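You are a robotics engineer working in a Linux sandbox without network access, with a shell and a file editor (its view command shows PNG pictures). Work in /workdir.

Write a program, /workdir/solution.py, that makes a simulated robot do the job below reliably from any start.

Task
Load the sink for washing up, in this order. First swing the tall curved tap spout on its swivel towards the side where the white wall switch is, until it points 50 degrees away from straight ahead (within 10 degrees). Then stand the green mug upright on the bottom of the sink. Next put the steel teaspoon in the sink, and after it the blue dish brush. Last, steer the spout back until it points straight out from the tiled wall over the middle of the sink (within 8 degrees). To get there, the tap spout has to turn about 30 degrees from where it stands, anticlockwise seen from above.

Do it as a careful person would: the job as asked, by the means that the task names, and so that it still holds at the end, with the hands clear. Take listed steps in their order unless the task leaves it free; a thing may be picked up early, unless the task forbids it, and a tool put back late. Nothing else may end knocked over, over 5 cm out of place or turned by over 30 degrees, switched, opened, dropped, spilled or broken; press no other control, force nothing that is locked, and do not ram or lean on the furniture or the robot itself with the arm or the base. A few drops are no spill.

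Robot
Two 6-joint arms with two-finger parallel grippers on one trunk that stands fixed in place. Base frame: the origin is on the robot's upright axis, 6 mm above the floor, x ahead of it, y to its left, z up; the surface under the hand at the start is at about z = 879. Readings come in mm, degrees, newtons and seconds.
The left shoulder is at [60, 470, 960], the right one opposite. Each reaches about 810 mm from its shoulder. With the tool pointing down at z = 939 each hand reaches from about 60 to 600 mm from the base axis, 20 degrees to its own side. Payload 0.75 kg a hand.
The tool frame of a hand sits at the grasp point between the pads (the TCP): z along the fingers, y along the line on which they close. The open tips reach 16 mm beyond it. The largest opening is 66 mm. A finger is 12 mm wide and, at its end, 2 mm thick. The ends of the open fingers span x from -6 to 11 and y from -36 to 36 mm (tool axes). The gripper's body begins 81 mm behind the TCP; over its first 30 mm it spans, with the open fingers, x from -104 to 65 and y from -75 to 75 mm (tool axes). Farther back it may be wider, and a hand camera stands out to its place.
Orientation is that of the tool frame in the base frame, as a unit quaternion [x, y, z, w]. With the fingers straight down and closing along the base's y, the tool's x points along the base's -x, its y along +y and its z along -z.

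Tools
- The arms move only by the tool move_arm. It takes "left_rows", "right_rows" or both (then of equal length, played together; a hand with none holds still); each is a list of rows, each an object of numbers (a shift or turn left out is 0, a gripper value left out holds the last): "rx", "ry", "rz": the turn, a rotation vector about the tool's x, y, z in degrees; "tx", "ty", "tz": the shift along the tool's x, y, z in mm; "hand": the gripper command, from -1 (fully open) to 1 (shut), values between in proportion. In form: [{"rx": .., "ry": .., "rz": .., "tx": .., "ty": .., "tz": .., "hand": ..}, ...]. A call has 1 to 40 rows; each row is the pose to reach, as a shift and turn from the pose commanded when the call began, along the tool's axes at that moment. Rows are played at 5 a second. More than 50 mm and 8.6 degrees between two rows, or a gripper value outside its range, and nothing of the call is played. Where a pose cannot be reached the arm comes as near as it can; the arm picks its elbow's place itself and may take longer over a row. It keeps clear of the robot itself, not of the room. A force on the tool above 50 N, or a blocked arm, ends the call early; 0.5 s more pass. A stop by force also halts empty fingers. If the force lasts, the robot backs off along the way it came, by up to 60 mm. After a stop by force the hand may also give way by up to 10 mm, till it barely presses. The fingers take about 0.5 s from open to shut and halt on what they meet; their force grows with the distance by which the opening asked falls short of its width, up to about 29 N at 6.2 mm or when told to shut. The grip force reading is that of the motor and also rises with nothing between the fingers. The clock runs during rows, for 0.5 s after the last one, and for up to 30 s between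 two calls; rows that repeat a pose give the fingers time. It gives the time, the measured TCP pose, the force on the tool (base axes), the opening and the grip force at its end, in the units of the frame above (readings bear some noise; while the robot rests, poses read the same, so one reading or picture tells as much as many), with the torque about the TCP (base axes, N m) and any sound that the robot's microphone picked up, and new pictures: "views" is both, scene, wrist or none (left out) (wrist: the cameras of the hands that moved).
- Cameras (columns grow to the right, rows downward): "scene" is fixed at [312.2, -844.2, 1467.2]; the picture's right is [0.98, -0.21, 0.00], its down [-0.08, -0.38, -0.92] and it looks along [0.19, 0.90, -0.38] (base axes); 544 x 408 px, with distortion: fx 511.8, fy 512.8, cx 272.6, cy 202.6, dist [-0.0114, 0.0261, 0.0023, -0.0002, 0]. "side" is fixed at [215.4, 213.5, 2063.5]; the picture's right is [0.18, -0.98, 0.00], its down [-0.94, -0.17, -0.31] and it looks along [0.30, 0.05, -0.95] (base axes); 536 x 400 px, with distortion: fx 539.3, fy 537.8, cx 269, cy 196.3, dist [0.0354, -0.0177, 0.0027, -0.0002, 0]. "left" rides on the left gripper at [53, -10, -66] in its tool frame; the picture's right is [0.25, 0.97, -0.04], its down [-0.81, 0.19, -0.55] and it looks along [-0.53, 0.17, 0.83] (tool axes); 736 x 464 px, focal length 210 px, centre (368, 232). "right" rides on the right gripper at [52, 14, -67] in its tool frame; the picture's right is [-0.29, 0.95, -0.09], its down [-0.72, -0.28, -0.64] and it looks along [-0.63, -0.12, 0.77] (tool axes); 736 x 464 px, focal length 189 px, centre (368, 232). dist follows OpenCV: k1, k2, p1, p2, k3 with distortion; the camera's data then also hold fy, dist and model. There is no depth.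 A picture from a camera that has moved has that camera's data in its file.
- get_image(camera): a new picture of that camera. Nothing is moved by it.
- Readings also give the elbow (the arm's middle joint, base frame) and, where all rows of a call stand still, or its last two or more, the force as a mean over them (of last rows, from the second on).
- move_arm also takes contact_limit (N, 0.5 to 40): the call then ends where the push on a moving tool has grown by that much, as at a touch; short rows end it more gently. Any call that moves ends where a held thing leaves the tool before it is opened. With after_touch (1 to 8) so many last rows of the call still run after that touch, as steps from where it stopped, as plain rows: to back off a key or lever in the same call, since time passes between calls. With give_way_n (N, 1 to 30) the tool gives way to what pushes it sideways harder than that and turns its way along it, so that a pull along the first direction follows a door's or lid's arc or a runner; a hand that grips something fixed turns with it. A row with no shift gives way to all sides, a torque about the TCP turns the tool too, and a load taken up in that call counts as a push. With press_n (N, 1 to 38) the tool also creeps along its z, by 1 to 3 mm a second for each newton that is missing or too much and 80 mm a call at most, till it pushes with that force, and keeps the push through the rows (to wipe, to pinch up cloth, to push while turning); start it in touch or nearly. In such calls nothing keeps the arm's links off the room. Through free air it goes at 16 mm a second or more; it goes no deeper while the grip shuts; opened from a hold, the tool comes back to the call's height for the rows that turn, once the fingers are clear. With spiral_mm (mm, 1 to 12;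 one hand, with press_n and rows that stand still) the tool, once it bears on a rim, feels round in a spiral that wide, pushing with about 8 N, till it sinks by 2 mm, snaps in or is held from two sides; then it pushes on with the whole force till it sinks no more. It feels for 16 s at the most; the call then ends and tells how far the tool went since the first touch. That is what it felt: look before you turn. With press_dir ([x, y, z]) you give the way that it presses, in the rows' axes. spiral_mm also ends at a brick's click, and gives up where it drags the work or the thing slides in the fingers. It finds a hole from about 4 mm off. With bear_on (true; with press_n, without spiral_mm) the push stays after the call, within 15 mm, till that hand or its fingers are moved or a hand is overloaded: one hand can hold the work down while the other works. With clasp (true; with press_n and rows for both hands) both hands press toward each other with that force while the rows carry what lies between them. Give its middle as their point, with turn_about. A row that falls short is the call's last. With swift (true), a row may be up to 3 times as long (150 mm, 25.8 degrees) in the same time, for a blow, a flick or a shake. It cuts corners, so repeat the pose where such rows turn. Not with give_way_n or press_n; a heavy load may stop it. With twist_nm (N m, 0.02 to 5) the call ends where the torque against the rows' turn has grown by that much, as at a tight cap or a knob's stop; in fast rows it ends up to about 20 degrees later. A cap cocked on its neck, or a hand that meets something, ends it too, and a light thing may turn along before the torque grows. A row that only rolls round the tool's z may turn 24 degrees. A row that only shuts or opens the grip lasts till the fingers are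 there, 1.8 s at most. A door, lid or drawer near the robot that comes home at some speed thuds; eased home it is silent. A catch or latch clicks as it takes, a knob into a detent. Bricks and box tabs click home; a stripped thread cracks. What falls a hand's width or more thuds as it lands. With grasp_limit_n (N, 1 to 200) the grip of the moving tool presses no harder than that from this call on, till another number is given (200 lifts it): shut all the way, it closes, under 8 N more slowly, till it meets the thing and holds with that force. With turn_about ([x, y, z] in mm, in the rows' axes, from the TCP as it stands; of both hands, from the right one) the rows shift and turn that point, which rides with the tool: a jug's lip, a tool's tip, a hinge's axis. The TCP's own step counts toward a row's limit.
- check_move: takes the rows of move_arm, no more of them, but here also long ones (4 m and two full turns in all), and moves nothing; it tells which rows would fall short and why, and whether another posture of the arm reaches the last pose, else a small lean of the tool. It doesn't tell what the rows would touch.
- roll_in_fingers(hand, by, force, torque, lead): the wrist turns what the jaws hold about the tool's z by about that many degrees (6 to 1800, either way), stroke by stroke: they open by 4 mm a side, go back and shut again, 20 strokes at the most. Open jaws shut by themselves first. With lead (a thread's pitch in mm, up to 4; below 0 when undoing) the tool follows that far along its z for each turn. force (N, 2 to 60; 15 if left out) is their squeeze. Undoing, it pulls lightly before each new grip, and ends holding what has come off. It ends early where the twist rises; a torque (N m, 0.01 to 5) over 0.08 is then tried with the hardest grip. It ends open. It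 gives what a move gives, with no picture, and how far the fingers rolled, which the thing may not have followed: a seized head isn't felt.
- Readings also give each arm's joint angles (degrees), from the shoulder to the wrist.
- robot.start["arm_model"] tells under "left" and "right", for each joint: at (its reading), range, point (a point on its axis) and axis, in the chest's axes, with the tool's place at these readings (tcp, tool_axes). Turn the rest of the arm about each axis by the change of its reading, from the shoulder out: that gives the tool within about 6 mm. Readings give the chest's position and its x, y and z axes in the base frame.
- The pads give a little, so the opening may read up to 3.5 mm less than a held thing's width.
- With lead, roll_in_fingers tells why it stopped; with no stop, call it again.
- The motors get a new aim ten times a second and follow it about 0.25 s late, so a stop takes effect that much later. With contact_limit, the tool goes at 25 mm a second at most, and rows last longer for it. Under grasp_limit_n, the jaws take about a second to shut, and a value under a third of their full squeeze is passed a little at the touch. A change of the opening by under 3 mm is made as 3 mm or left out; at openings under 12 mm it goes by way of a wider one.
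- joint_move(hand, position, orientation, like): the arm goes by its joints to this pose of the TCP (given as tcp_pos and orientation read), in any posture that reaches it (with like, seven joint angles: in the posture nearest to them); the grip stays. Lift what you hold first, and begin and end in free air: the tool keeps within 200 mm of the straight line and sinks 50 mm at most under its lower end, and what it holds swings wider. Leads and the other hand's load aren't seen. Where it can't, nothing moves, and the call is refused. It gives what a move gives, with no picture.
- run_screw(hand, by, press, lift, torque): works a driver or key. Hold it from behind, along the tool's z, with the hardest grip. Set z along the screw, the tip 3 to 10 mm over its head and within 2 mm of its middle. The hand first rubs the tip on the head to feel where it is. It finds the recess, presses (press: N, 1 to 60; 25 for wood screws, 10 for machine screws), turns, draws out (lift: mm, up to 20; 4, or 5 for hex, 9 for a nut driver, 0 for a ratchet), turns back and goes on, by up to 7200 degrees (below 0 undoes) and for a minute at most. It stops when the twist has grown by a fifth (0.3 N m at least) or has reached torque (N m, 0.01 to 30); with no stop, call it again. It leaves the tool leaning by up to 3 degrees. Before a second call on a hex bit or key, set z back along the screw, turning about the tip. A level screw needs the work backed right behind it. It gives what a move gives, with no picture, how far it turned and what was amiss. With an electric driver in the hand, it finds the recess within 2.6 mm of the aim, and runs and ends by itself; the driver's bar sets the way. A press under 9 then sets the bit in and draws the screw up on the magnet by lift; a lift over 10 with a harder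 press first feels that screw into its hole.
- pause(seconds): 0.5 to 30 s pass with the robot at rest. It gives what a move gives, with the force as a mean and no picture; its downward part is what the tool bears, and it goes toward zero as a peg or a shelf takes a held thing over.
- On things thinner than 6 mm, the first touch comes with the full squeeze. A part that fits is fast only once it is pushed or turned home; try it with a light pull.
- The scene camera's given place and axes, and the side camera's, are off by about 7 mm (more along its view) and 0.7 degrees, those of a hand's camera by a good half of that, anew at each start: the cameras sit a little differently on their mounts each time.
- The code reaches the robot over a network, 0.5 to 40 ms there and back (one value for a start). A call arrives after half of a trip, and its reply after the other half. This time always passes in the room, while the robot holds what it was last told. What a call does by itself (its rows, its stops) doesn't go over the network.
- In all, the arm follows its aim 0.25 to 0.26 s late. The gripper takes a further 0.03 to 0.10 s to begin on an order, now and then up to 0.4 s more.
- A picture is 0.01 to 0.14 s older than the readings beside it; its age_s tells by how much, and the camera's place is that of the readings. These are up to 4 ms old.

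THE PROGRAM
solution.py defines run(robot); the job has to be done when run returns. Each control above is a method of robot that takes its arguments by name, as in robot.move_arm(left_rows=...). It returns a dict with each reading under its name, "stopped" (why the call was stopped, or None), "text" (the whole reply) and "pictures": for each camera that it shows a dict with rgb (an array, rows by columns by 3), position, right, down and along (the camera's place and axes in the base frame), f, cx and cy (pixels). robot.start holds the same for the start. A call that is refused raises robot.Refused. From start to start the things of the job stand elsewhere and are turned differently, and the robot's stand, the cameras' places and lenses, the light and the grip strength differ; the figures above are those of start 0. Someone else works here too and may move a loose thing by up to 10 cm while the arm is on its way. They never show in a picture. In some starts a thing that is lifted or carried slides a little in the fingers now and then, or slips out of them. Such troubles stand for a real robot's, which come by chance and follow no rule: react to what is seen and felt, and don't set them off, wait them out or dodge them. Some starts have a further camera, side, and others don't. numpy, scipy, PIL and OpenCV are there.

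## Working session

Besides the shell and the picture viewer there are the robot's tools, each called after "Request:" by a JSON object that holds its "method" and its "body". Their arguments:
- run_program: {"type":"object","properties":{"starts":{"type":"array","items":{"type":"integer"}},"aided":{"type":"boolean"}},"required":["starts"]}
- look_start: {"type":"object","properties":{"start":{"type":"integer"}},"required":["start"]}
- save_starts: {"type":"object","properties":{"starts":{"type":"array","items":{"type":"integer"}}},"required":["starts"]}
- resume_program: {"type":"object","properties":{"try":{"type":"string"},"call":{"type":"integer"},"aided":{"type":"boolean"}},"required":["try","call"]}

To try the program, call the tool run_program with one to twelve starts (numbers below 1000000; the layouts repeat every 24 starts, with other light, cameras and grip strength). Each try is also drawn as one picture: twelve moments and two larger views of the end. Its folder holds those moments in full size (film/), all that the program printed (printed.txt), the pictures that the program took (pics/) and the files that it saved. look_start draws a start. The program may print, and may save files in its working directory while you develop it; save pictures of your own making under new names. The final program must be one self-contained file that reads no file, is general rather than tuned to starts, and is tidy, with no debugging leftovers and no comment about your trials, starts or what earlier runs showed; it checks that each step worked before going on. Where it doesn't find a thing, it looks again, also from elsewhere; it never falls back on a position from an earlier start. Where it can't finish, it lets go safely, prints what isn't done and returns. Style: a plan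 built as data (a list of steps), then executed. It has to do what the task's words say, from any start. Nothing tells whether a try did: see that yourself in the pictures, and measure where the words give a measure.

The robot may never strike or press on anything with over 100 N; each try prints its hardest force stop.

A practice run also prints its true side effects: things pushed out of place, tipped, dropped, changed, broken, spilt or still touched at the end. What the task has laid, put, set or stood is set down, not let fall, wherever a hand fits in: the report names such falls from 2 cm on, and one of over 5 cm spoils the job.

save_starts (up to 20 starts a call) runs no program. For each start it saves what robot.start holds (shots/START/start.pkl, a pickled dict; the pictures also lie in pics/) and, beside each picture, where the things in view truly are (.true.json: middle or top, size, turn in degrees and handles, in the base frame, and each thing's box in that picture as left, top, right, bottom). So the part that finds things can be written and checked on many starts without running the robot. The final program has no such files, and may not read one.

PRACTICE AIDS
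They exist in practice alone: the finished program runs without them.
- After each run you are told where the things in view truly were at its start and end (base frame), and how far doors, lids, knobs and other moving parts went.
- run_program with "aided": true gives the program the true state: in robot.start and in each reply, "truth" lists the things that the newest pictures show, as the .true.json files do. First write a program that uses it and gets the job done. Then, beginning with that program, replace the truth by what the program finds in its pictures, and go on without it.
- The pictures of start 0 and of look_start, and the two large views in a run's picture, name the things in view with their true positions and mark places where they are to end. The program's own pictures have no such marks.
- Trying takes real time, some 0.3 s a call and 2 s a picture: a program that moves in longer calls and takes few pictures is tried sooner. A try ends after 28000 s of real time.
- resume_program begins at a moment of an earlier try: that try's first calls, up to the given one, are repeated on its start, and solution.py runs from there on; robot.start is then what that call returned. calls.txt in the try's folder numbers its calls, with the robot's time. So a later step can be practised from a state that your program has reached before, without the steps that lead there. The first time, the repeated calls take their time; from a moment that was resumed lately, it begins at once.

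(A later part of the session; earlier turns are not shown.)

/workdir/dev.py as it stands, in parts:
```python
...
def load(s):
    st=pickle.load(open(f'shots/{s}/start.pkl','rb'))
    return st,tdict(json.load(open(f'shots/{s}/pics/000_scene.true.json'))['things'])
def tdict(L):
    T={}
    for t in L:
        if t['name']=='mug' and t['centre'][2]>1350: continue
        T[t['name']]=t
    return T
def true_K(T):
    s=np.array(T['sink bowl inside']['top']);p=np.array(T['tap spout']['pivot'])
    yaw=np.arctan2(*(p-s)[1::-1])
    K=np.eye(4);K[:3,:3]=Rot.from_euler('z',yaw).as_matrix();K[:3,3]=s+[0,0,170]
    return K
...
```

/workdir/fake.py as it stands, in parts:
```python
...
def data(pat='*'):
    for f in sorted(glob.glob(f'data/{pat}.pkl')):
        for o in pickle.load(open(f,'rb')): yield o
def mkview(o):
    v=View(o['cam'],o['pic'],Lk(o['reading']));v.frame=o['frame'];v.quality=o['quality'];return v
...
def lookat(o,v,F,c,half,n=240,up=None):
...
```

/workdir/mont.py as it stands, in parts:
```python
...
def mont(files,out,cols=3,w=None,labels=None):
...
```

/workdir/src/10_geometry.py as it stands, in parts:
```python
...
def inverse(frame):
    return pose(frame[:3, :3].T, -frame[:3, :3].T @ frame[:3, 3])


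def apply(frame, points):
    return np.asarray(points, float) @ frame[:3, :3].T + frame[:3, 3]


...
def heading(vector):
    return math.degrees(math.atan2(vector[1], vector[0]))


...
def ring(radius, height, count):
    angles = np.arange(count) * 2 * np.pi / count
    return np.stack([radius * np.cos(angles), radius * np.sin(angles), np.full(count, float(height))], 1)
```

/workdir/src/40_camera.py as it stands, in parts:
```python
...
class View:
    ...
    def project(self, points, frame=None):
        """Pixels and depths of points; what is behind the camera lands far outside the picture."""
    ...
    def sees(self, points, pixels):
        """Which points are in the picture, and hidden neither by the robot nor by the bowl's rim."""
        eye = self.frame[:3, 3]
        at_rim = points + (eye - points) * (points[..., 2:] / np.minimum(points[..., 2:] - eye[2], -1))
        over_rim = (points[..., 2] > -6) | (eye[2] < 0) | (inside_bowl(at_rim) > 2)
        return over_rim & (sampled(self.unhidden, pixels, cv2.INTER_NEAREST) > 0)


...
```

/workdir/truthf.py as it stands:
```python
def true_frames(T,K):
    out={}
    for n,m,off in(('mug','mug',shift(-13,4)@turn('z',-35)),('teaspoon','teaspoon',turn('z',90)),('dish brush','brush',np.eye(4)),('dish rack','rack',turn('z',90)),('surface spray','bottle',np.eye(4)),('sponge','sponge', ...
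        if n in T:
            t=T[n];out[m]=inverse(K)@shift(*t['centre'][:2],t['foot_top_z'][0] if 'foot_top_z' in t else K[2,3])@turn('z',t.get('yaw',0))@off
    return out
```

```bash
cd /workdir && cat src/70_planner.py src/80_aided.py src/99_log.py
```

```text
# ---------------------------------------------------------------- choosing grasps and places

Handling = namedtuple("Handling", "opening release thinnest thickest")
HANDLING = {"mug": Handling(50.0, 30.0, 0.6, 12.0), "teaspoon": Handling(40.0, 24.0, 1.0, 16.0),
            "brush": Handling(50.0, 38.0, 6.0, 28.0)}
HOVER, RELAY_COST, DOWN = 65.0, 7.0, turn("y", 180)

# One way to move a thing: the arm, the tool's pose in the thing's frame before and after the fingers
# have squared the thing up, the frame it ends in, and whether it can be taken so where it now is.
Transfer = namedtuple("Transfer", "arm take grasp target cost direct")


def grasps_on(name, count=12000):
    """Tool poses in the thing's frame before and after closing, and how little each one is liked."""
    random = np.random.default_rng(0)
    along, roll, skew = random.triangular(-1, 0, 1, (3, count))
    lean = random.triangular(-20, 3, 36, count) if name == "mug" else random.triangular(-35, 10, 50, count)
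    slant = np.abs(np.sin(np.radians(lean)))
    leaning = turns("z", 180.0 * random.integers(2, size=count)) @ DOWN @ turns("y", -lean)
    if name == "mug":
        on_rim = turns("z", random.uniform(48, 312, count)) @ shifts(MUG_RADIUS - MUG_WALL / 2, 0, MUG_HEIGHT - 14 + 12 * slant)
        grasps = on_rim @ turn("z", 90) @ leaning @ shift(-2)
        return grasps, grasps, (lean / 9) ** 2
    leaning = leaning @ shift(-1, 0, -FINGER_TIP)
    if name == "brush":
        grasps = shifts(35 * along - 5, 0, 5 + 6 * slant) @ turns("x", 30 * roll) @ leaning
        return grasps, grasps, (lean / 30) ** 2 + along ** 2 + 6 * roll ** 2
    tips, leaning = shifts(10 * along - 4, 0, 6 * slant), turns("x", 9 * roll) @ leaning
    return (tips @ turns("z", 45 * skew * np.abs(skew) ** 0.5) @ leaning, tips @ leaning,
            (lean / 25) ** 2 + along ** 2 + 4 * roll ** 2 + 8 * np.abs(skew) ** 3)


def workable(arm, tools):
    """The indices of the poses that the arm can take, and also rise and sink a little from."""
    joints, reach = arm.solve(tools)
    able = np.flatnonzero((reach > MIN_REACH) & (np.abs(joints[:, 3]) < 60) & (np.abs(joints[:, 5]) < 158))
    for rise in (25, -10):
        able = able[arm.solve(shift(z=rise) @ tools[able])[1] > MIN_REACH - 1]
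    return able


def pose_costs(arm, name, tools, opening, body=GRIPPER_POINTS):
    """How awkward it is to hold the thing with the tool in each pose; infinite where it cannot be done."""
    costs, able = np.full(len(tools), np.inf), workable(arm, tools)
    if len(able):
        joints, reach = arm.solve(tools[able])
        clear = arm.clearance(joints, opening, name, True, body)
        cost = ((np.maximum(34 - clear, 0) / 12) ** 2 + (np.maximum(24 - reach, 0) / 18) ** 2
                + (joints[:, 3] / 30) ** 2 + (joints[:, 5] / 140) ** 2)
        costs[able] = np.where(clear > MIN_CLEARANCE, cost, np.inf)
    return costs


def pick_costs(arm, name, frames, grasps):
    return pose_costs(arm, name, frames @ grasps, HANDLING[name].opening)


def standing_costs(room, name, frames):
    """How cramped the thing would be in each frame."""
    clear = room.distance(spread(frames, shape_points(name)), name, True).min(-1)
    return np.where(clear > 14, (np.maximum(34 - clear, 0) / 14) ** 2, np.inf)


def best_of_each_cell(cells, costs):
    """The index of the cheapest possible member of each cell, cheapest first."""
    order = np.argsort(costs)
    best = order[np.sort(np.unique(cells[order], axis=0, return_index=True)[1])]
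    return best[np.isfinite(costs[best])]


def holding(arms, name):
    return [arm for arm in arms if arm.load and arm.load.name == name]


def grasp_choices(arm, room, name):
    """What grasps_on gives, and how awkward each grasp is to take where the thing now is."""
    if holding([arm], name):
        return arm.load.grasp[None], arm.load.grasp[None], np.zeros(1), np.zeros(1)
    takes, grasps, liking = grasps_on(name)
    picking = np.full(len(takes), np.inf)
    if name in room.frames:
        tools = room.frames[name] @ takes
        for batch in np.array_split(workable(arm, tools), 12):
            if np.isfinite(picking).sum() < 300:
                picking[batch] = pose_costs(arm, name, tools[batch], HANDLING[name].opening)
    kept = np.isfinite(picking) | (np.arange(len(takes)) < 1000)
    return takes[kept], grasps[kept], liking[kept], picking[kept]


def sink_transfers(arms, room, name, count=40000, keep=70):
    """Varied ways to put the thing on the sink's floor; those that are not direct need a relay first."""
    random = np.random.default_rng(1)
    transfers = []
    for arm in holding(arms, name) or arms:
        takes, grasps, liking, picking = grasp_choices(arm, room, name)
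        direct = picking < RELAY_COST
        getting = liking + np.minimum(picking, RELAY_COST)
        odds = np.exp(-getting / 3)
        odds /= np.where(direct, odds[direct].sum(), odds[~direct].sum())
        which = random.choice(len(grasps), count, p=odds / odds.sum())
        x, y = (random.uniform(25 - half, half - 25, count) for half in BOWL_FLOOR)
        targets = shifts(x, y, -BOWL_DEPTH) @ turns("z", random.uniform(0, 360, count))
        tools = targets @ grasps[which]
        rough = pose_costs(arm, name, tools, HANDLING[name].release, GRIPPER_CORNERS)
        able = np.flatnonzero(np.isfinite(rough))
        if not len(able):
            continue
        from_drain = norm(spread(targets[able], shape_points(name))[..., :2] - (DRAIN_X, 0), axis=-1).min(-1)
        on_drain = np.clip((DRAIN_RADIUS + 12 - from_drain) / 12, 0, 1) * (2 if name == "brush" else 30)
        base = getting[which[able]] + standing_costs(room, name, targets[able]) + on_drain
        cells = np.c_[targets[able, :2, 3] // 35, np.rint(targets[able, :2, 0] * (0.7 if name == "mug" else 1.2))]
        best = best_of_each_cell(cells, base + rough[able])
        best = best[np.unique((np.linspace(0, 1, keep) ** 2 * (len(best) - 1)).astype(int))] if len(best) > keep else best
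        costs = base[best] + pose_costs(arm, name, tools[able[best]], HANDLING[name].release)
        overhead = arm.solve(arm.within_reach(shift(z=190) @ tools[able[best]]))[0]
        costs += (np.maximum(35 - arm.clearance(overhead, HANDLING[name].release, name), 0) / 22) ** 2
        transfers += [Transfer(arm, takes[which[i]], grasps[which[i]], targets[i], cost, direct[which[i]])
                      for i, cost in zip(able[best], costs) if np.isfinite(cost)]
    return transfers


def crowding(name, transfers, later_name, later_transfers):
    """For each pair, how much the first thing would be in the way of setting down the later one."""
    fingers = np.vstack(both_fingers(FINGER_BLADE, HANDLING[later_name].release)
                        + both_fingers(FINGER_ROOT, HANDLING[later_name].release))
    points = np.array([np.vstack([apply(later.target @ later.grasp, np.vstack([GRIPPER_POINTS, fingers])),
                                  apply(later.target, shape_points(later_name))]) for later in later_transfers])
    clear = np.array([shape_distance(name, first.target, points).min(-1) for first in transfers])
    return np.where(clear > 16, (np.maximum(45 - clear, 0) / 14) ** 2, 40.0)


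def ranked_sink_transfers(arms, room, name, later_names):
    """The ways into the sink, best first, counting the room that each leaves for the things that follow."""
    choices = [(each, sink_transfers(arms, room, each)) for each in [name, *later_names]]
    if not choices[0][1]:
        return []
    choices = [choice for choice in choices if choice[1]]
    grid = np.ix_(*[range(len(transfers)) for _, transfers in choices])
    total = 0.0
    for i, (each, transfers) in enumerate(choices):
        total = total + np.array([transfer.cost for transfer in transfers])[grid[i]]
        for j in range(i + 1, len(choices)):
            total = total + crowding(each, transfers, *choices[j])[grid[i], grid[j]]
    return [choices[0][1][i] for i in np.argsort(total.reshape(len(total), -1).min(1))]


def counter_frames(room, name, count=6000):
    """Free places on the bare counter, clear of its front edge and of the sink's rim, with their costs."""
    random = np.random.default_rng(2)
    x = np.where(random.random(count) < 0.6, random.uniform(-275, -260, count), random.uniform(-270, 50, count))
    frames = shifts(x, random.uniform(-480, 480, count)) @ turns("z", random.uniform(0, 360, count))
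    points = spread(frames, ring(MUG_RADIUS - 6, 0, 12) if name == "mug" else shape_points(name))
    off_rim = outline_distance(points, ((RIM_FRONT + RIM_BACK) / 2, 0), ((RIM_BACK - RIM_FRONT) / 2, RIM_SIDE), 15)
    margin = np.minimum(off_rim, points[..., 0] - COUNTER_FRONT).min(-1)
    costs = standing_costs(room, name, frames) + (np.maximum(25 - margin, 0) / 15) ** 2
    free = (margin > 9) & np.isfinite(costs)
    return frames[free], costs[free]


def relays(arms, room, name, onward):
    """Moves to a place on the counter from which the onward transfer can take the thing, best first."""
    frames, costs = counter_frames(room, name)
    costs = costs + 2 * pick_costs(onward.arm, name, frames, onward.grasp)
    best = best_of_each_cell(np.c_[frames[:, :2, 3] // (60, 25), np.rint(frames[:, :2, 0] * 0.9)], costs)
    frames, costs = frames[best], costs[best]
    moves = []
    for arm in holding(arms, name) or arms:
        takes, grasps, liking, picking = grasp_choices(arm, room, name)
        for i in np.argsort(liking + picking)[:60]:
            if len(frames) and np.isfinite(picking[i]):
                total = costs + pose_costs(arm, name, frames @ grasps[i], HANDLING[name].release)
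                cost = liking[i] + picking[i] + total.min()
                moves.append(Transfer(arm, takes[i], grasps[i], frames[total.argmin()], cost, True))
    return sorted((move for move in moves if np.isfinite(move.cost)), key=lambda move: move.cost)


def choose_transfer(arms, room, name, later_names):
    """The next move of a thing: into the sink, or else to where a hand can take it on from."""
    for transfer in ranked_sink_transfers(arms, room, name, later_names)[:12]:
        moves = [transfer] if transfer.direct else relays(arms, room, name, transfer)
        if moves:
            return moves[0]
    raise Setback(f"no way was found to bring the {name} into the sink")


def viewpoint(arm, point, away, used=(), count=600):
    """A tool pose whose camera has a steep, close view of the point, unlike those used; and its cost."""
    random = np.random.default_rng(3)
    lean, swing, roll, distance = random.uniform((0, -40, -100, 0.85 * away), (55, 40, 100, 560), (count, 4)).T
    facing = turns("z", heading(point - arm.shoulder()) + swing) @ turns("y", 180 - lean) @ turns("z", roll)
    tools = shift(*point) @ facing @ shifts(0.2 * distance - 50, 0, 68 - 0.98 * distance)
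    joints, reach = arm.solve(tools)
    costs = (distance / away) ** 2 + (lean / 45) ** 2 + (roll / 200) ** 2
    for tool in used:
        costs += 3 * np.exp(-(norm(tools[:, :3, 3] - tool[:3, 3], axis=1) / 110) ** 2)
        costs += np.maximum(tools[:, :3, 0] @ tool[:3, 0], 0) ** 2
    able = (reach > 2 * MIN_REACH) & (tools[:, 2, 3] > 140)
    if able.any():
        able[able] = arm.clearance(joints[able], WIDE_OPEN) > 40
    costs[~able] = np.inf
    return tools[costs.argmin()], costs.min()


def spout_arc(grip, first, last):
    """The tool poses that carry a grip on the spout from one angle to another."""
    return shift(TAP_X) @ turns("z", np.linspace(first, last, int(abs(last - first) / 2) + 2)) @ grip


def choose_spout_grip(arms, first, goal):
    """An arm, a grip on the spout's hanging end, and the angle to which that one grip can carry it."""
    options = []
    for arm, askew, dip in itertools.product(arms, range(-100, 101, 10), (0, 10, 20, 30)):
        grip = shift(-SPOUT_REACH, 0, SPOUT_MOUTH + 36) @ turn("z", askew) @ turn("y", 90 + dip) @ shift(z=8)
        for share, penalty in ((1.0, 0), (0.75, 7), (0.5, 8), (0.25, 12)):
            last = first + share * (goal - first)
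            arc = spout_arc(grip, first, last)
            joints, reach = arm.solve(np.vstack([arc[[0, -1]] @ shift(z=-HOVER), arc]))
            if reach.min() > MIN_REACH and arm.clearance(joints, WIDE_OPEN, "spout").min() > 25:
                cost = ((askew / 40) ** 2 + (max(40 - reach.min(), 0) / 20) ** 2 + ((dip - 20) / 30) ** 2
                        + (np.abs(joints[:, 3]).max() / 80) ** 2 + (max(30 - joints[:, 4].min(), 0) / 12) ** 2)
                options.append((cost + penalty, arm, grip, last))
    if not options:
        raise Setback("the spout is out of reach")
    return min(options, key=lambda option: option[0])[1:]


exec(open('/workdir/truthf.py').read())
np.set_printoptions(precision=1,suppress=True,linewidth=200)
LOG=open('dbg.txt','w')
class Job:
    def __init__(self, robot):
        self.link, self.room = Link(robot), Room()
        views = [View(c, p, self.link) for c, p in robot.start["pictures"].items()]
        self.fixed = [v.camera for v in views if v.camera not in HANDS]
        self.calibration = find_kitchen(views)
        self.arms = [Arm(h, self.link, self.calibration, self.room) for h in HANDS]
        self.T={}
        self.truth(True)
    def truth(self,first=False):
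        self.T.update({t['name']:t for t in self.link.robot.truth if not(t['name']=='mug' and t['centre'][2]>1350)});T=self.T
        s=np.array(T['sink bowl inside']['top']);p=np.array(T['tap spout']['pivot'])
        K=shift(*(s+[0,0,170]))@turn('z',heading(p-s))
        F=true_frames(T,K);F['spout']=spout_frame(T['tap spout']['now']);self.F=dict(F)
        for a in self.arms:
            if a.load: F.pop(a.load.name)
        self.room.frames.update(F)
    def say(self,tag,arm,name=None):
        self.truth();t=self.T.get({'brush':'dish brush'}.get(name,name),{})
        print(f"{len(self.link.robot.log)-1} t{self.link.reading['t']:.0f} {tag} {arm.hand} tcp",arm.tool()[:3,3],'err',step_between(arm.tool(arm.aim),arm.tool())[:3],'w',arm.width(),t.get('now',''),t.get('centre',''),t.get('yaw',''),t.get('tilt',''),t.get('foot_top_z',''),file=LOG,flush=True)
    def look(self, *cameras):
        views = [View(c, self.link.picture(c), self.link) for c in cameras]
        for view in views: self.calibration.absorb(view)
        self.truth()
        return views
    def prepare(self):
        for arm in self.arms: arm.park()
        self.look(*self.fixed)
        for arm, spots in zip(self.arms, (((-120, 430, 0), (30, 460, 0)), ((-120, -430, 0),))):
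            used=[]
            for spot in spots:
                used.append(viewpoint(arm, np.array(spot), 380, used)[0]); arm.travel(used[-1]); self.look(arm.hand)
            arm.park()
    def swing(self, goal):
      for k in range(3):
        angle = self.T['tap spout']['now']
        if abs(angle-goal)<3: return
        arm, grip, last = choose_spout_grip(self.arms, angle, goal)
        arm.open_to(66)
        arm.travel(spout_frame(angle) @ grip @ shift(z=-HOVER)); arm.settle(); self.look(arm.hand)
        arm.slide(spout_frame(angle) @ grip); self.say('at',arm,'tap spout')
        arm.open_to(0); self.say('shut',arm,'tap spout')
        arm.play(arm.solve(spout_arc(grip, angle, last))[0], 8); self.say('swung',arm,'tap spout')
        arm.open_to(66); self.say('open',arm,'tap spout')
        arm.slide(arm.tool(arm.aim) @ shift(z=-HOVER)); self.look(arm.hand); self.say('back',arm,'tap spout')
        arm.park(); self.look('scene')
    def load(self, name, later):
        for k in range(5):
          try:
            t = choose_transfer(self.arms, self.room, name, later); was=self.room.frames[name]
            arm = t.arm; arm.open_to(66); self.say('plan',arm,name)
            arm.travel(arm.within_reach(was @ t.take @ shift(z=-HOVER))); arm.settle(); self.look(arm.hand); self.say('hover',arm,name)
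            if norm(step_between(was,self.room.frames[name]))>6: raise Setback(f'moved at hover {step_between(was,self.room.frames[name])}')
            arm.open_to(HANDLING[name].opening)
            g = was @ t.take
            if name == 'teaspoon': arm.slide(shift(z=16)@g,10); arm.settle(); self.look(arm.hand)
            else: arm.slide(g,10)
            self.say('down',arm,name)
            if norm(step_between(was,self.room.frames[name]))>6: raise Setback(f'moved at down {step_between(was,self.room.frames[name])}')
            (arm.touch_down(45),arm.press([r for w in (26,16,0) for r in (finger_row(w),{},{})])) if name=='teaspoon' else arm.open_to(0)
            self.say('shut',arm,name)
            arm.load = Load(name, t.grasp, arm.width()); del self.room.frames[name]
            arm.rise(28); self.look(arm.hand); self.say('lift',arm,name)
            if arm.width()<HANDLING[name].thinnest: raise Setback('empty')
            p = t.target @ t.grasp
            arm.travel(shift(z=26)@p); arm.settle(); self.look(arm.hand); self.say('over',arm,name)
            d=step_between(t.grasp,inverse(self.F[name])@arm.tool())
            if norm(d)>8: print('in hand',name,d,arm.width(),arm.load.width)
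            if arm.width()<HANDLING[name].thinnest: raise Setback('empty')
            arm.touch_down(60); self.say('touch',arm,name)
            arm.open_to(HANDLING[name].release); arm.load=None; self.say('open',arm,name)
            arm.rise(60); arm.open_to(66); self.look(arm.hand); self.say('up',arm,name)
            if in_sink(t.target):
                arm.travel(viewpoint(arm,t.target[:3,3],330)[0]); self.look(arm.hand)
            arm.park(); self.look(*self.fixed)
            if in_sink(t.target): break
          except Setback as e:
            print(name,'setback',str(e)[:200]); self.say('setback',arm,name); arm.load=None; self.look(arm.hand,*self.fixed)
            arm.rise(50); arm.open_to(66); self.look(arm.hand); self.say('after',arm,name); arm.park(); self.look(*self.fixed)
def run(robot):
    job = Job(robot); job.prepare(); job.swing(50)
    job.load('mug',['teaspoon','brush']); job.load('teaspoon',['brush']); job.load('brush',[]); job.swing(0)

_run = run
class _Rec:
    def __init__(s, robot):
        s.r, s.start, s.Refused, s.log = robot, robot.start, robot.Refused, [('start', {}, robot.start)]
        s.truth = robot.start.get('truth')
    def __getattr__(s, n):
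        def f(**k):
            r = getattr(s.r, n)(**k); s.log.append((n, k, r)); s.truth = r.get('truth') or s.truth
            for line in r['text'].split('\n'):
                if n!='get_image' and not line.startswith(('t:','left','right','chest')): print('   >>', len(s.log)-1, line[:220])
            return r
        return f
def run(robot):
    import pickle
    rec = _Rec(robot)
    try: _run(rec)
    finally: pickle.dump(rec.log, open('log.pkl', 'wb'))
```

```bash
cd /workdir && cat fake.py mkdata.py det_test.py truthf.py plan_test.py mont.py; ls data runs; du -sh data runs shots; df -h . | tail -1
```

```text
from dev import *
import time,sys
for f in sorted(glob.glob('src/[0-7]*.py')):exec(open(f).read())
exec(open('truthf.py').read())
class Cal:
    def __init__(s,K):s.K=K
    def kitchen(s):return s.K
    def offsets(s,h):return np.zeros(6)
    def tool(s,h,q):return inverse(s.K)@tool_in_base(h,q)
    def elbow(s,h,q):return inverse(s.K)@elbow_in_base(h,q)
class Lk:
    def __init__(s,r):s.reading=r
    def joints(s,h):return np.delete(s.reading[h+'_joint angles'],2)*JOINT_SIGN[h]
def data(pat='*'):
    for f in sorted(glob.glob(f'data/{pat}.pkl')):
        for o in pickle.load(open(f,'rb')): yield o
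def mkview(o):
    v=View(o['cam'],o['pic'],Lk(o['reading']));v.frame=o['frame'];v.quality=o['quality'];return v
def held(o,n):
    return [h for h in HANDS if o['reading'][h+'_grasp_force']>8 and o['reading'][h+'_gripper_width']>0.5 and norm(np.subtract(o['reading'][h+'_tcp_pos'],o['T'][{'brush':'dish brush'}.get(n,n)]['centre']))<90]
def crop(o,v,F,hx,hy,z,res):
    x,y=np.meshgrid(np.arange(-hx,hx,res),np.arange(hy,-hy,-res));P=apply(F,np.stack([x,y,x*0+z],-1));px=v.project(P)[0]
    return sampled(np.ascontiguousarray(o['pic']['rgb'][...,::-1]),px),v.sees(P,px)
def lookat(o,v,F,c,half,n=240,up=None):
    eye=v.frame[:3,3];C=apply(F,c);z=unit(C-eye);x=unit(np.cross(z,[0,0,1.]));y=np.cross(z,x)
    if up is not None:y=unit(np.cross(z,F[:3,0]));x=np.cross(y,z)
    a,b=np.meshgrid(np.linspace(-half[0],half[0],n),np.linspace(-half[1],half[1],int(n*half[1]/half[0])))
    P=C+a[...,None]*x+b[...,None]*y;px=v.project(P)[0]
    def to(Q):
        d=Q-eye;Q=eye+d*(norm(C-eye)/(d@z))[...,None]-C
        return np.stack([(Q@x+half[0])/half[0]*n/2,(Q@y+half[1])/half[0]*n/2],-1)
    return sampled(np.ascontiguousarray(o['pic']['rgb'][...,::-1]),px).copy(),sampled(v.unhidden,px,0)>0,to
from fake import *
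os.makedirs('data',exist_ok=True)
class L2(Lk): pass
for run in sys.argv[1:]:
    if os.path.exists(f'data/{run}.pkl'):continue
    log=pickle.load(open(f'runs/{run}/log.pkl','rb'));lk=Lk(log[0][2]);T={}
    for n,k,r in log[::-1]:T.update(tdict(r.get('truth') or []))
    K=true_K(T);out=[];tags={}
    if os.path.exists(f'runs/{run}/dbg.txt'):
        for l in open(f'runs/{run}/dbg.txt'):
            w=l.split();tags.setdefault(int(w[0]),w[2])
    for i,(n,k,r) in enumerate(log):
        T.update(tdict(r.get('truth') or []))
        if n!='get_image':lk.reading={a:b for a,b in r.items() if a not in('pictures','truth')}
        views=[View(c,p,lk) for c,p in r.get('pictures',{}).items()]
        if i==0:cal=find_kitchen(views)
        for v in views:
            if i==0:v.frame=cal.camera(v);sc=0
            else:sc=cal.absorb(v)
            F=true_frames(T,K);F['spout']=spout_frame(T['tap spout']['now'])
            out.append(dict(run=run,i=i,cam=v.camera,pic=r['pictures'][v.camera],reading=lk.reading,frame=v.frame,model=cal.camera(v),score=sc,quality=v.quality,F=F,T=dict(T),K=K,state=cal.state.copy(),tag=tags.get(i,''),seen=list(tdict(r.get('truth') or []))))
    pickle.dump(out,open(f'data/{run}.pkl','wb'))
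    print(run,step_between(K,cal.kitchen()),' '.join(f"{o['cam'][0]}{o['score']:.0f}/{norm(step_between(o['frame'],o['model'])[:3]):.0f}" for o in out if o['i'] and o['cam'] in HANDS))
from fake import *
name=sys.argv[1];out=[]
for o in data(sys.argv[2]):
    if o['cam'] not in HANDS or name not in o['F'] or held(o,name):continue
    v=mkview(o);F=o['F'][name];d=norm(F[:3,3]-v.frame[:3,3])
    P=apply(F,np.vstack([r[:,:3] for w,r in LOOKS[name].parts]));vis=v.sees(P,v.project(P)[0]).mean()
    if d>500 or vis<0.6:continue
    t0=time.time()
    B,S=best_fit([v],LOOKS[name],resting_frames(F[:3,3]+(23,-31,0),150 if d<240 else 260,{'mug':30,'teaspoon':9,'brush':7.5}[name]))
    e=np.array([step_between(F,b) for b in B]);near=norm(e[:,:2],axis=1)<25
    print(f"{o['run'][9:]}:{o['i']} {'S' if in_sink(F) else 'c'} d{d:.0f} v{vis:.1f} err",e[0,[0,1,5]],f"s{S[0]:.1f} true{max(S[near],default=-9):.1f} false{max(S[~near],default=-9):.1f} t{time.time()-t0:.1f}")
def true_frames(T,K):
    out={}
    for n,m,off in(('mug','mug',shift(-13,4)@turn('z',-35)),('teaspoon','teaspoon',turn('z',90)),('dish brush','brush',np.eye(4)),('dish rack','rack',turn('z',90)),('surface spray','bottle',np.eye(4)),('sponge','sponge',np.eye(4))):
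        if n in T:
            t=T[n];out[m]=inverse(K)@shift(*t['centre'][:2],t['foot_top_z'][0] if 'foot_top_z' in t else K[2,3])@turn('z',t.get('yaw',0))@off
    return out
from fake import *
def d(t):
    tool=t.target@t.grasp;q,r=t.arm.solve(tool)
    return f"{t.arm.hand[0]}({t.target[0,3]:.0f},{t.target[1,3]:.0f}) lean{math.degrees(math.acos(-tool[2,2])):.0f}/{math.degrees(math.asin(tool[2,1])):.0f}/{step_between(t.take,t.grasp)[5]:.0f} c{t.cost:.1f}"
for s in map(int,sys.argv[1:]):
    st,T=load(s);K=true_K(T);room=Room();room.frames.update(true_frames(T,K));room.frames['spout']=spout_frame(50)
    arms=[Arm(h,Lk(st),Cal(K),room) for h in HANDS];names=['mug','teaspoon','brush'];t0=time.time();o=f'{s}: '
    for i,n in enumerate(names):
        try:
            for k in range(3):
                t=choose_transfer(arms,room,n,names[i+1:]);dr=in_sink(t.target)
                a=t.arm;a.aim=a.rest_posture();g=room.frames[n]@t.take;a.route(a.solve(a.within_reach(g@shift(z=-HOVER)))[0])
                del room.frames[n];a.load=Load(n,t.grasp,5);a.aim=a.solve(shift(z=25)@g)[0]
                try:a.route(a.solve(shift(z=25)@t.target@t.grasp)[0])
                finally:a.load=None
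                room.frames[n]=t.target;o+=d(t)+(' | ' if dr else ' > ')
                a.aim=a.solve(shift(z=55)@t.target@t.grasp)[0];a.route(a.rest_posture())
                if dr:break
        except Setback as e:o+=f'FAIL {e} | '
    print(o,round(time.time()-t0))
import sys,cv2,numpy as np
def mont(files,out,cols=3,w=None,labels=None):
    ims=[cv2.imread(f) if isinstance(f,str) else f for f in files]
    H=max(i.shape[0] for i in ims);W=max(i.shape[1] for i in ims)
    rows=(len(ims)+cols-1)//cols
    M=np.zeros((rows*H,cols*W,3),np.uint8)
    for k,i in enumerate(ims):
        r,c=divmod(k,cols);M[r*H:r*H+i.shape[0],c*W:c*W+i.shape[1]]=i
        if labels: cv2.putText(M,str(labels[k]),(c*W+5,r*H+22),0,0.7,(0,255,255),2)
    if w: M=cv2.resize(M,None,fx=w/M.shape[1],fy=w/M.shape[1],interpolation=cv2.INTER_AREA)
    cv2.imwrite(out,M)
if __name__=='__main__':
    cam=sys.argv[1];ss=sys.argv[3:]
    mont([f'shots/{s}/pics/000_{cam}.png' for s in ss],'v/m.jpg',int(sys.argv[2]),labels=ss)
data:
005_start2.pkl
006_start1.pkl
006_start12.pkl
006_start14.pkl
006_start21.pkl
006_start3.pkl
006_start5.pkl
010_start28.pkl
010_start29.pkl
010_start33.pkl
010_start35.pkl
010_start38.pkl
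010_start40.pkl
010_start44.pkl
010_start46.pkl

runs:
003_start0
004_start0
004_start19
004_start2
004_start7
005_start2
006_start1
006_start12
006_start14
006_start21
006_start3
006_start5
007_start14
008_start12
009_start12
010_start28
010_start29
010_start33
010_start35
010_start38
010_start40
010_start44
010_start46
011_start44
673M	data
1.3G	runs
191M	shots
/dev/vda        252G  3.9G   78G   5% /
```

View /workdir/start0/pics/000_scene.png

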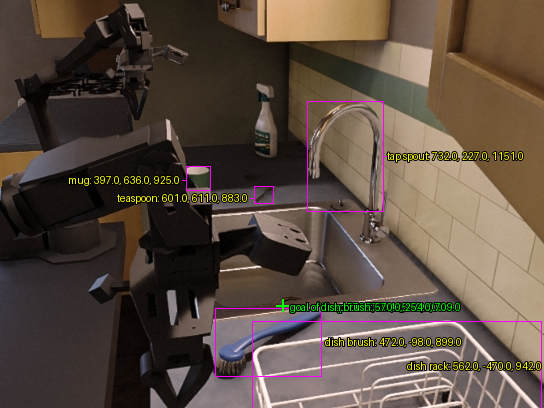

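View /workdir/start0/pics/000_left.png

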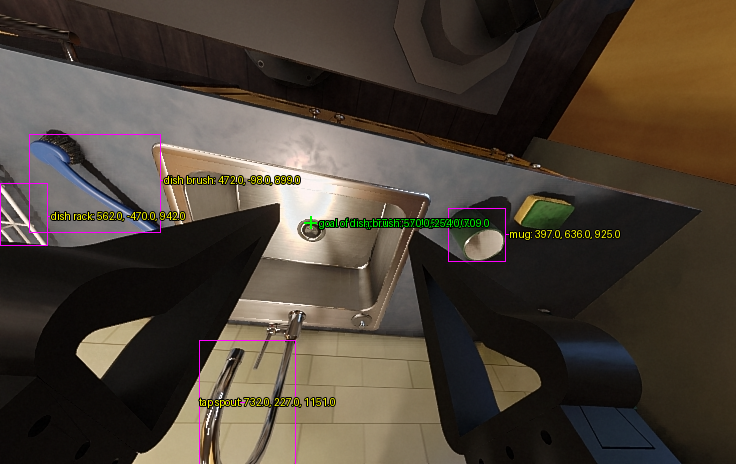

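```bash
cd /workdir && (python3 plan_test.py $(seq 0 23) 38 > o1.txt 2>&1 &) ; cat dev.py; cat > t.py <<'E'
from fake import *
for s in range(24):
    st,T=load(s);K=true_K(T);Ki=inverse(K)
    o=f'{s}: '
    for n,t in T.items():
        if n in('tap spout','sink bowl inside','mug','teaspoon','dish brush'):continue
        c=t.get('centre',t.get('top'))
        if s==0:print(t)
        o+=f"{n[:9]}{apply(Ki,c).round().astype(int).tolist()}/{t.get('yaw',0)-heading(K[:3,0]):.0f} "
    print(o)
E
python3 t.py
```

```text
import pickle,json,numpy as np,cv2,os,glob
from scipy.spatial.transform import Rotation as Rot
from mont import mont
np.set_printoptions(precision=1,suppress=True,linewidth=160)
def load(s):
    st=pickle.load(open(f'shots/{s}/start.pkl','rb'))
    return st,tdict(json.load(open(f'shots/{s}/pics/000_scene.true.json'))['things'])
def tdict(L):
    T={}
    for t in L:
        if t['name']=='mug' and t['centre'][2]>1350: continue
        T[t['name']]=t
    return T
def true_K(T):
    s=np.array(T['sink bowl inside']['top']);p=np.array(T['tap spout']['pivot'])
    yaw=np.arctan2(*(p-s)[1::-1])
    K=np.eye(4);K[:3,:3]=Rot.from_euler('z',yaw).as_matrix();K[:3,3]=s+[0,0,170]
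    return K
def proj(c,P):
    Q=(P-c['position'])@np.array([c['right'],c['down'],c['along']]).T
    x,y=Q[...,0]/Q[...,2],Q[...,1]/Q[...,2]
    if 'dist' in c:
        k1,k2,p1,p2,k3=c['dist'];r=x*x+y*y;g=1+k1*r+k2*r*r+k3*r**3
        x,y=x*g+2*p1*x*y+p2*(r+2*x*x),y*g+p1*(r+2*y*y)+2*p2*x*y
    return np.stack([c['cx']+c['f']*x,c['cy']+c.get('fy',c['f'])*y],-1)
def ap(T,P): return np.asarray(P)@T[:3,:3].T+T[:3,3]
def sample(c,P):
    uv=proj(c,P).astype(np.float32)-0.5
    return cv2.remap(np.ascontiguousarray(c['rgb'][...,::-1]),uv[...,0],uv[...,1],cv2.INTER_CUBIC)
{'name': 'dish rack', 'centre': [562.0, -470.0, 942.0], 'size': [420.0, 320.0, 125.0], 'yaw': -90.0, 'tilt': 0, 'foot_top_z': [879.0, 1004.0], 'box': [252, 321, 541, 411]}
0: dish rack[-5, -724, 63]/-90 
1: sponge[-208, 523, 17]/7 
2: sponge[-206, 495, 16]/-1 dish rack[-39, -724, 62]/-90 
3: dishwashe[-303, -701, -119]/-7 
4: sponge[-250, 471, 17]/5 
5: sponge[-123, 501, 16]/4 surface s[59, 763, 225]/4 
6: sponge[-214, 542, 16]/-5 surface s[48, 771, 225]/-5 surface s[74, 745, 135]/-45 
7: sponge[-126, 469, 17]/4 
8: sponge[-216, 561, 16]/1 
9: sponge[-210, 532, 16]/-6 surface s[164, 727, 225]/-6 surface s[157, 691, 135]/-100 top sink [-66, 683, -128]/-6 
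10: sponge[-73, 520, 16]/1 
11: sponge[-113, 538, 16]/-1 
12: sponge[-258, 508, 16]/-7 surface s[125, 698, 225]/-7 surface s[96, 675, 135]/-142 
13: sponge[-119, 533, 17]/3 surface s[50, 761, 226]/3 surface s[71, 731, 135]/-54 
14: dishwashe[-304, -702, -118]/-5 
15: sponge[-232, 553, 16]/-1 
16: dishwashe[-300, -703, -118]/-3 
17: sponge[-234, 510, 16]/1 surface s[59, 814, 225]/1 
18: dish rack[76, -724, 62]/-90 
19: sponge[-108, 475, 17]/-0 surface s[40, 760, 226]/-0 surface s[65, 734, 135]/-47 
20: sponge[-109, 534, 16]/5 
21: sponge[-21, 551, 17]/2 
22: sponge[-181, 508, 16]/0 surface s[113, 811, 135]/-148 surface s[144, 831, 225]/0 
23: sponge[-110, 559, 17]/6 
```

```bash
cd /workdir && cat > t.py <<'E'
from fake import *
names=set()
for s in range(24):
    st,T=load(s);K=true_K(T);Ki=inverse(K)
    for f in glob.glob(f'shots/{s}/pics/*.true.json'):T.update(tdict(json.load(open(f))['things']))
    o=f'{s}: '
    for n,t in T.items():
        if n not in names:print(t);names.add(n)
        if n not in('dish rack','sponge','surface spray') and 'switch' not in n:continue
        c=t.get('centre',t.get('top'))
        o+=f"{n[:9]}{apply(Ki,c).round().astype(int).tolist()}/{t.get('yaw',0)-heading(K[:3,0]):.0f} "
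    print(o)
E
python3 t.py
```

```text
{'name': 'tap spout', 'centre': [732.0, 227.0, 1151.0], 'handles': [[627.0, 189.0, 1115.0]], 'moves': 'turns', 'axis': [0.0, 0.0, 1.0], 'pivot': [805.0, 253.0, 972.0], 'now': 20.0, 'shut_open': [0.0, 60.0], 'box': [199, 340, 295, 464]}
{'name': 'mug', 'centre': [397.0, 636.0, 925.0], 'size': [108.0, 90.0, 92.0], 'yaw': 106.0, 'tilt': 0, 'foot_top_z': [879.0, 971.0], 'handles': [[420.0, 689.0, 932.0]], 'box': [448, 208, 505, 261]}
{'name': 'sink bowl inside', 'top': [570.0, 254.0, 709.0], 'size': [436.0, 346.0], 'yaw': -90.0}
{'name': 'teaspoon', 'centre': [601.0, 611.0, 883.0], 'size': [28.0, 135.0, 7.0], 'yaw': -33.0, 'tilt': 0, 'foot_top_z': [879.0, 886.0]}
{'name': 'dish brush', 'centre': [472.0, -98.0, 899.0], 'size': [250.0, 50.0, 39.0], 'yaw': -148.0, 'tilt': 0, 'foot_top_z': [879.0, 918.0], 'handles': [[527.0, -63.0, 892.0]], 'box': [29, 134, 160, 232]}
{'name': 'dish rack', 'centre': [562.0, -470.0, 942.0], 'size': [420.0, 320.0, 125.0], 'yaw': -90.0, 'tilt': 0, 'foot_top_z': [879.0, 1004.0], 'box': [0, 183, 47, 245]}
0: dish rack[-5, -724, 63]/-90 
{'name': 'sponge', 'centre': [459.0, 372.0, 902.0], 'corners': [[460.0, 426.0, 903.0], [409.0, 353.0, 914.0], [457.0, 318.0, 903.0], [509.0, 391.0, 889.0]], 'top_z': 917.0, 'box': [226, 155, 300, 212]}
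1: sponge[-208, 523, 17]/7 
2: sponge[-206, 495, 16]/-1 dish rack[-39, -724, 62]/-90 
{'name': 'dishwasher program dial', 'centre': [390.0, -387.0, 760.0], 'handles': [[387.0, -388.0, 760.0]], 'moves': 'turns', 'axis': [0.99, 0.12, 0.0], 'pivot': [401.0, -386.0, 760.0], 'now': 0.0, 'shut_open': [0.0, 240.0], 'box': [0, 86, 24, 95]}
3: 
4: sponge[-250, 471, 17]/5 
{'name': 'surface spray trigger', 'centre': [703.0, 639.0, 1101.0], 'handles': [[700.0, 645.0, 1096.0]], 'moves': 'turns', 'axis': [-0.91, -0.42, 0.0], 'pivot': [705.0, 635.0, 1124.0], 'now': -0.0, 'shut_open': [0.0, 20.0], 'box': [386, 386, 395, 417]}
5: sponge[-123, 501, 16]/4 
{'name': 'surface spray', 'centre': [577.0, 669.0, 1017.0], 'size': [111.0, 58.0, 270.0], 'yaw': -40.0, 'tilt': 0, 'foot_top_z': [882.0, 1152.0], 'box': [401, 274, 465, 439]}
6: sponge[-214, 542, 16]/-5 surface s[74, 745, 135]/-45 
7: sponge[-126, 469, 17]/4 
8: sponge[-216, 561, 16]/1 
{'name': 'top sink counter drawer', 'centre': [473.0, 447.0, 757.0], 'handles': [[241.0, 423.0, 773.0]], 'moves': 'slides', 'axis': [-0.99, -0.1, 0.0], 'now': 0.0, 'shut_open': [0.0, 475.0]}
9: sponge[-210, 532, 16]/-6 surface s[157, 691, 135]/-100 
10: sponge[-73, 520, 16]/1 
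11: sponge[-113, 538, 16]/-1 
12: sponge[-258, 508, 16]/-7 surface s[96, 675, 135]/-142 
13: sponge[-119, 533, 17]/3 surface s[71, 731, 135]/-54 
14: 
15: sponge[-232, 553, 16]/-1 
16: 
17: sponge[-234, 510, 16]/1 
18: dish rack[76, -724, 62]/-90 
19: sponge[-108, 475, 17]/-0 surface s[65, 734, 135]/-47 
20: sponge[-109, 534, 16]/5 
21: sponge[-21, 551, 17]/2 
22: sponge[-181, 508, 16]/0 surface s[113, 811, 135]/-148 
23: sponge[-110, 559, 17]/6 
```

```bash
cd /workdir && cat > t.py <<'E'
from fake import *
ims=[];lab=[]
for o in data('0*'):
    if o['cam'] not in HANDS:continue
    for n,c,half in(('bottle',(0,0,135),(110,165)),):
        if n in o['F'] and len([l for l in lab if l.startswith(o['run'][9:]+':')])<2:
            v=mkview(o);F=o['F'][n];P=apply(F,[(0,0,z) for z in range(0,270,20)]);vis=v.sees(P,v.project(P)[0]).mean()
            if vis>0.7 and norm(F[:3,3]-v.frame[:3,3])<600:
                im,m,to=lookat(o,v,F,c,half,160)
                for z in(0,100,200,270):
                    for p in to(apply(F,ring(30,z,8))):cv2.circle(im,tuple(p.astype(int)),1,(0,0,255),-1)
                ims.append(im);lab.append(f"{o['run'][9:]}:{o['i']}")
mont(ims[:16],'v/m.jpg',8,labels=lab)
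E
python3 t.py; cat o1.txt
```

```text
(no output)
```

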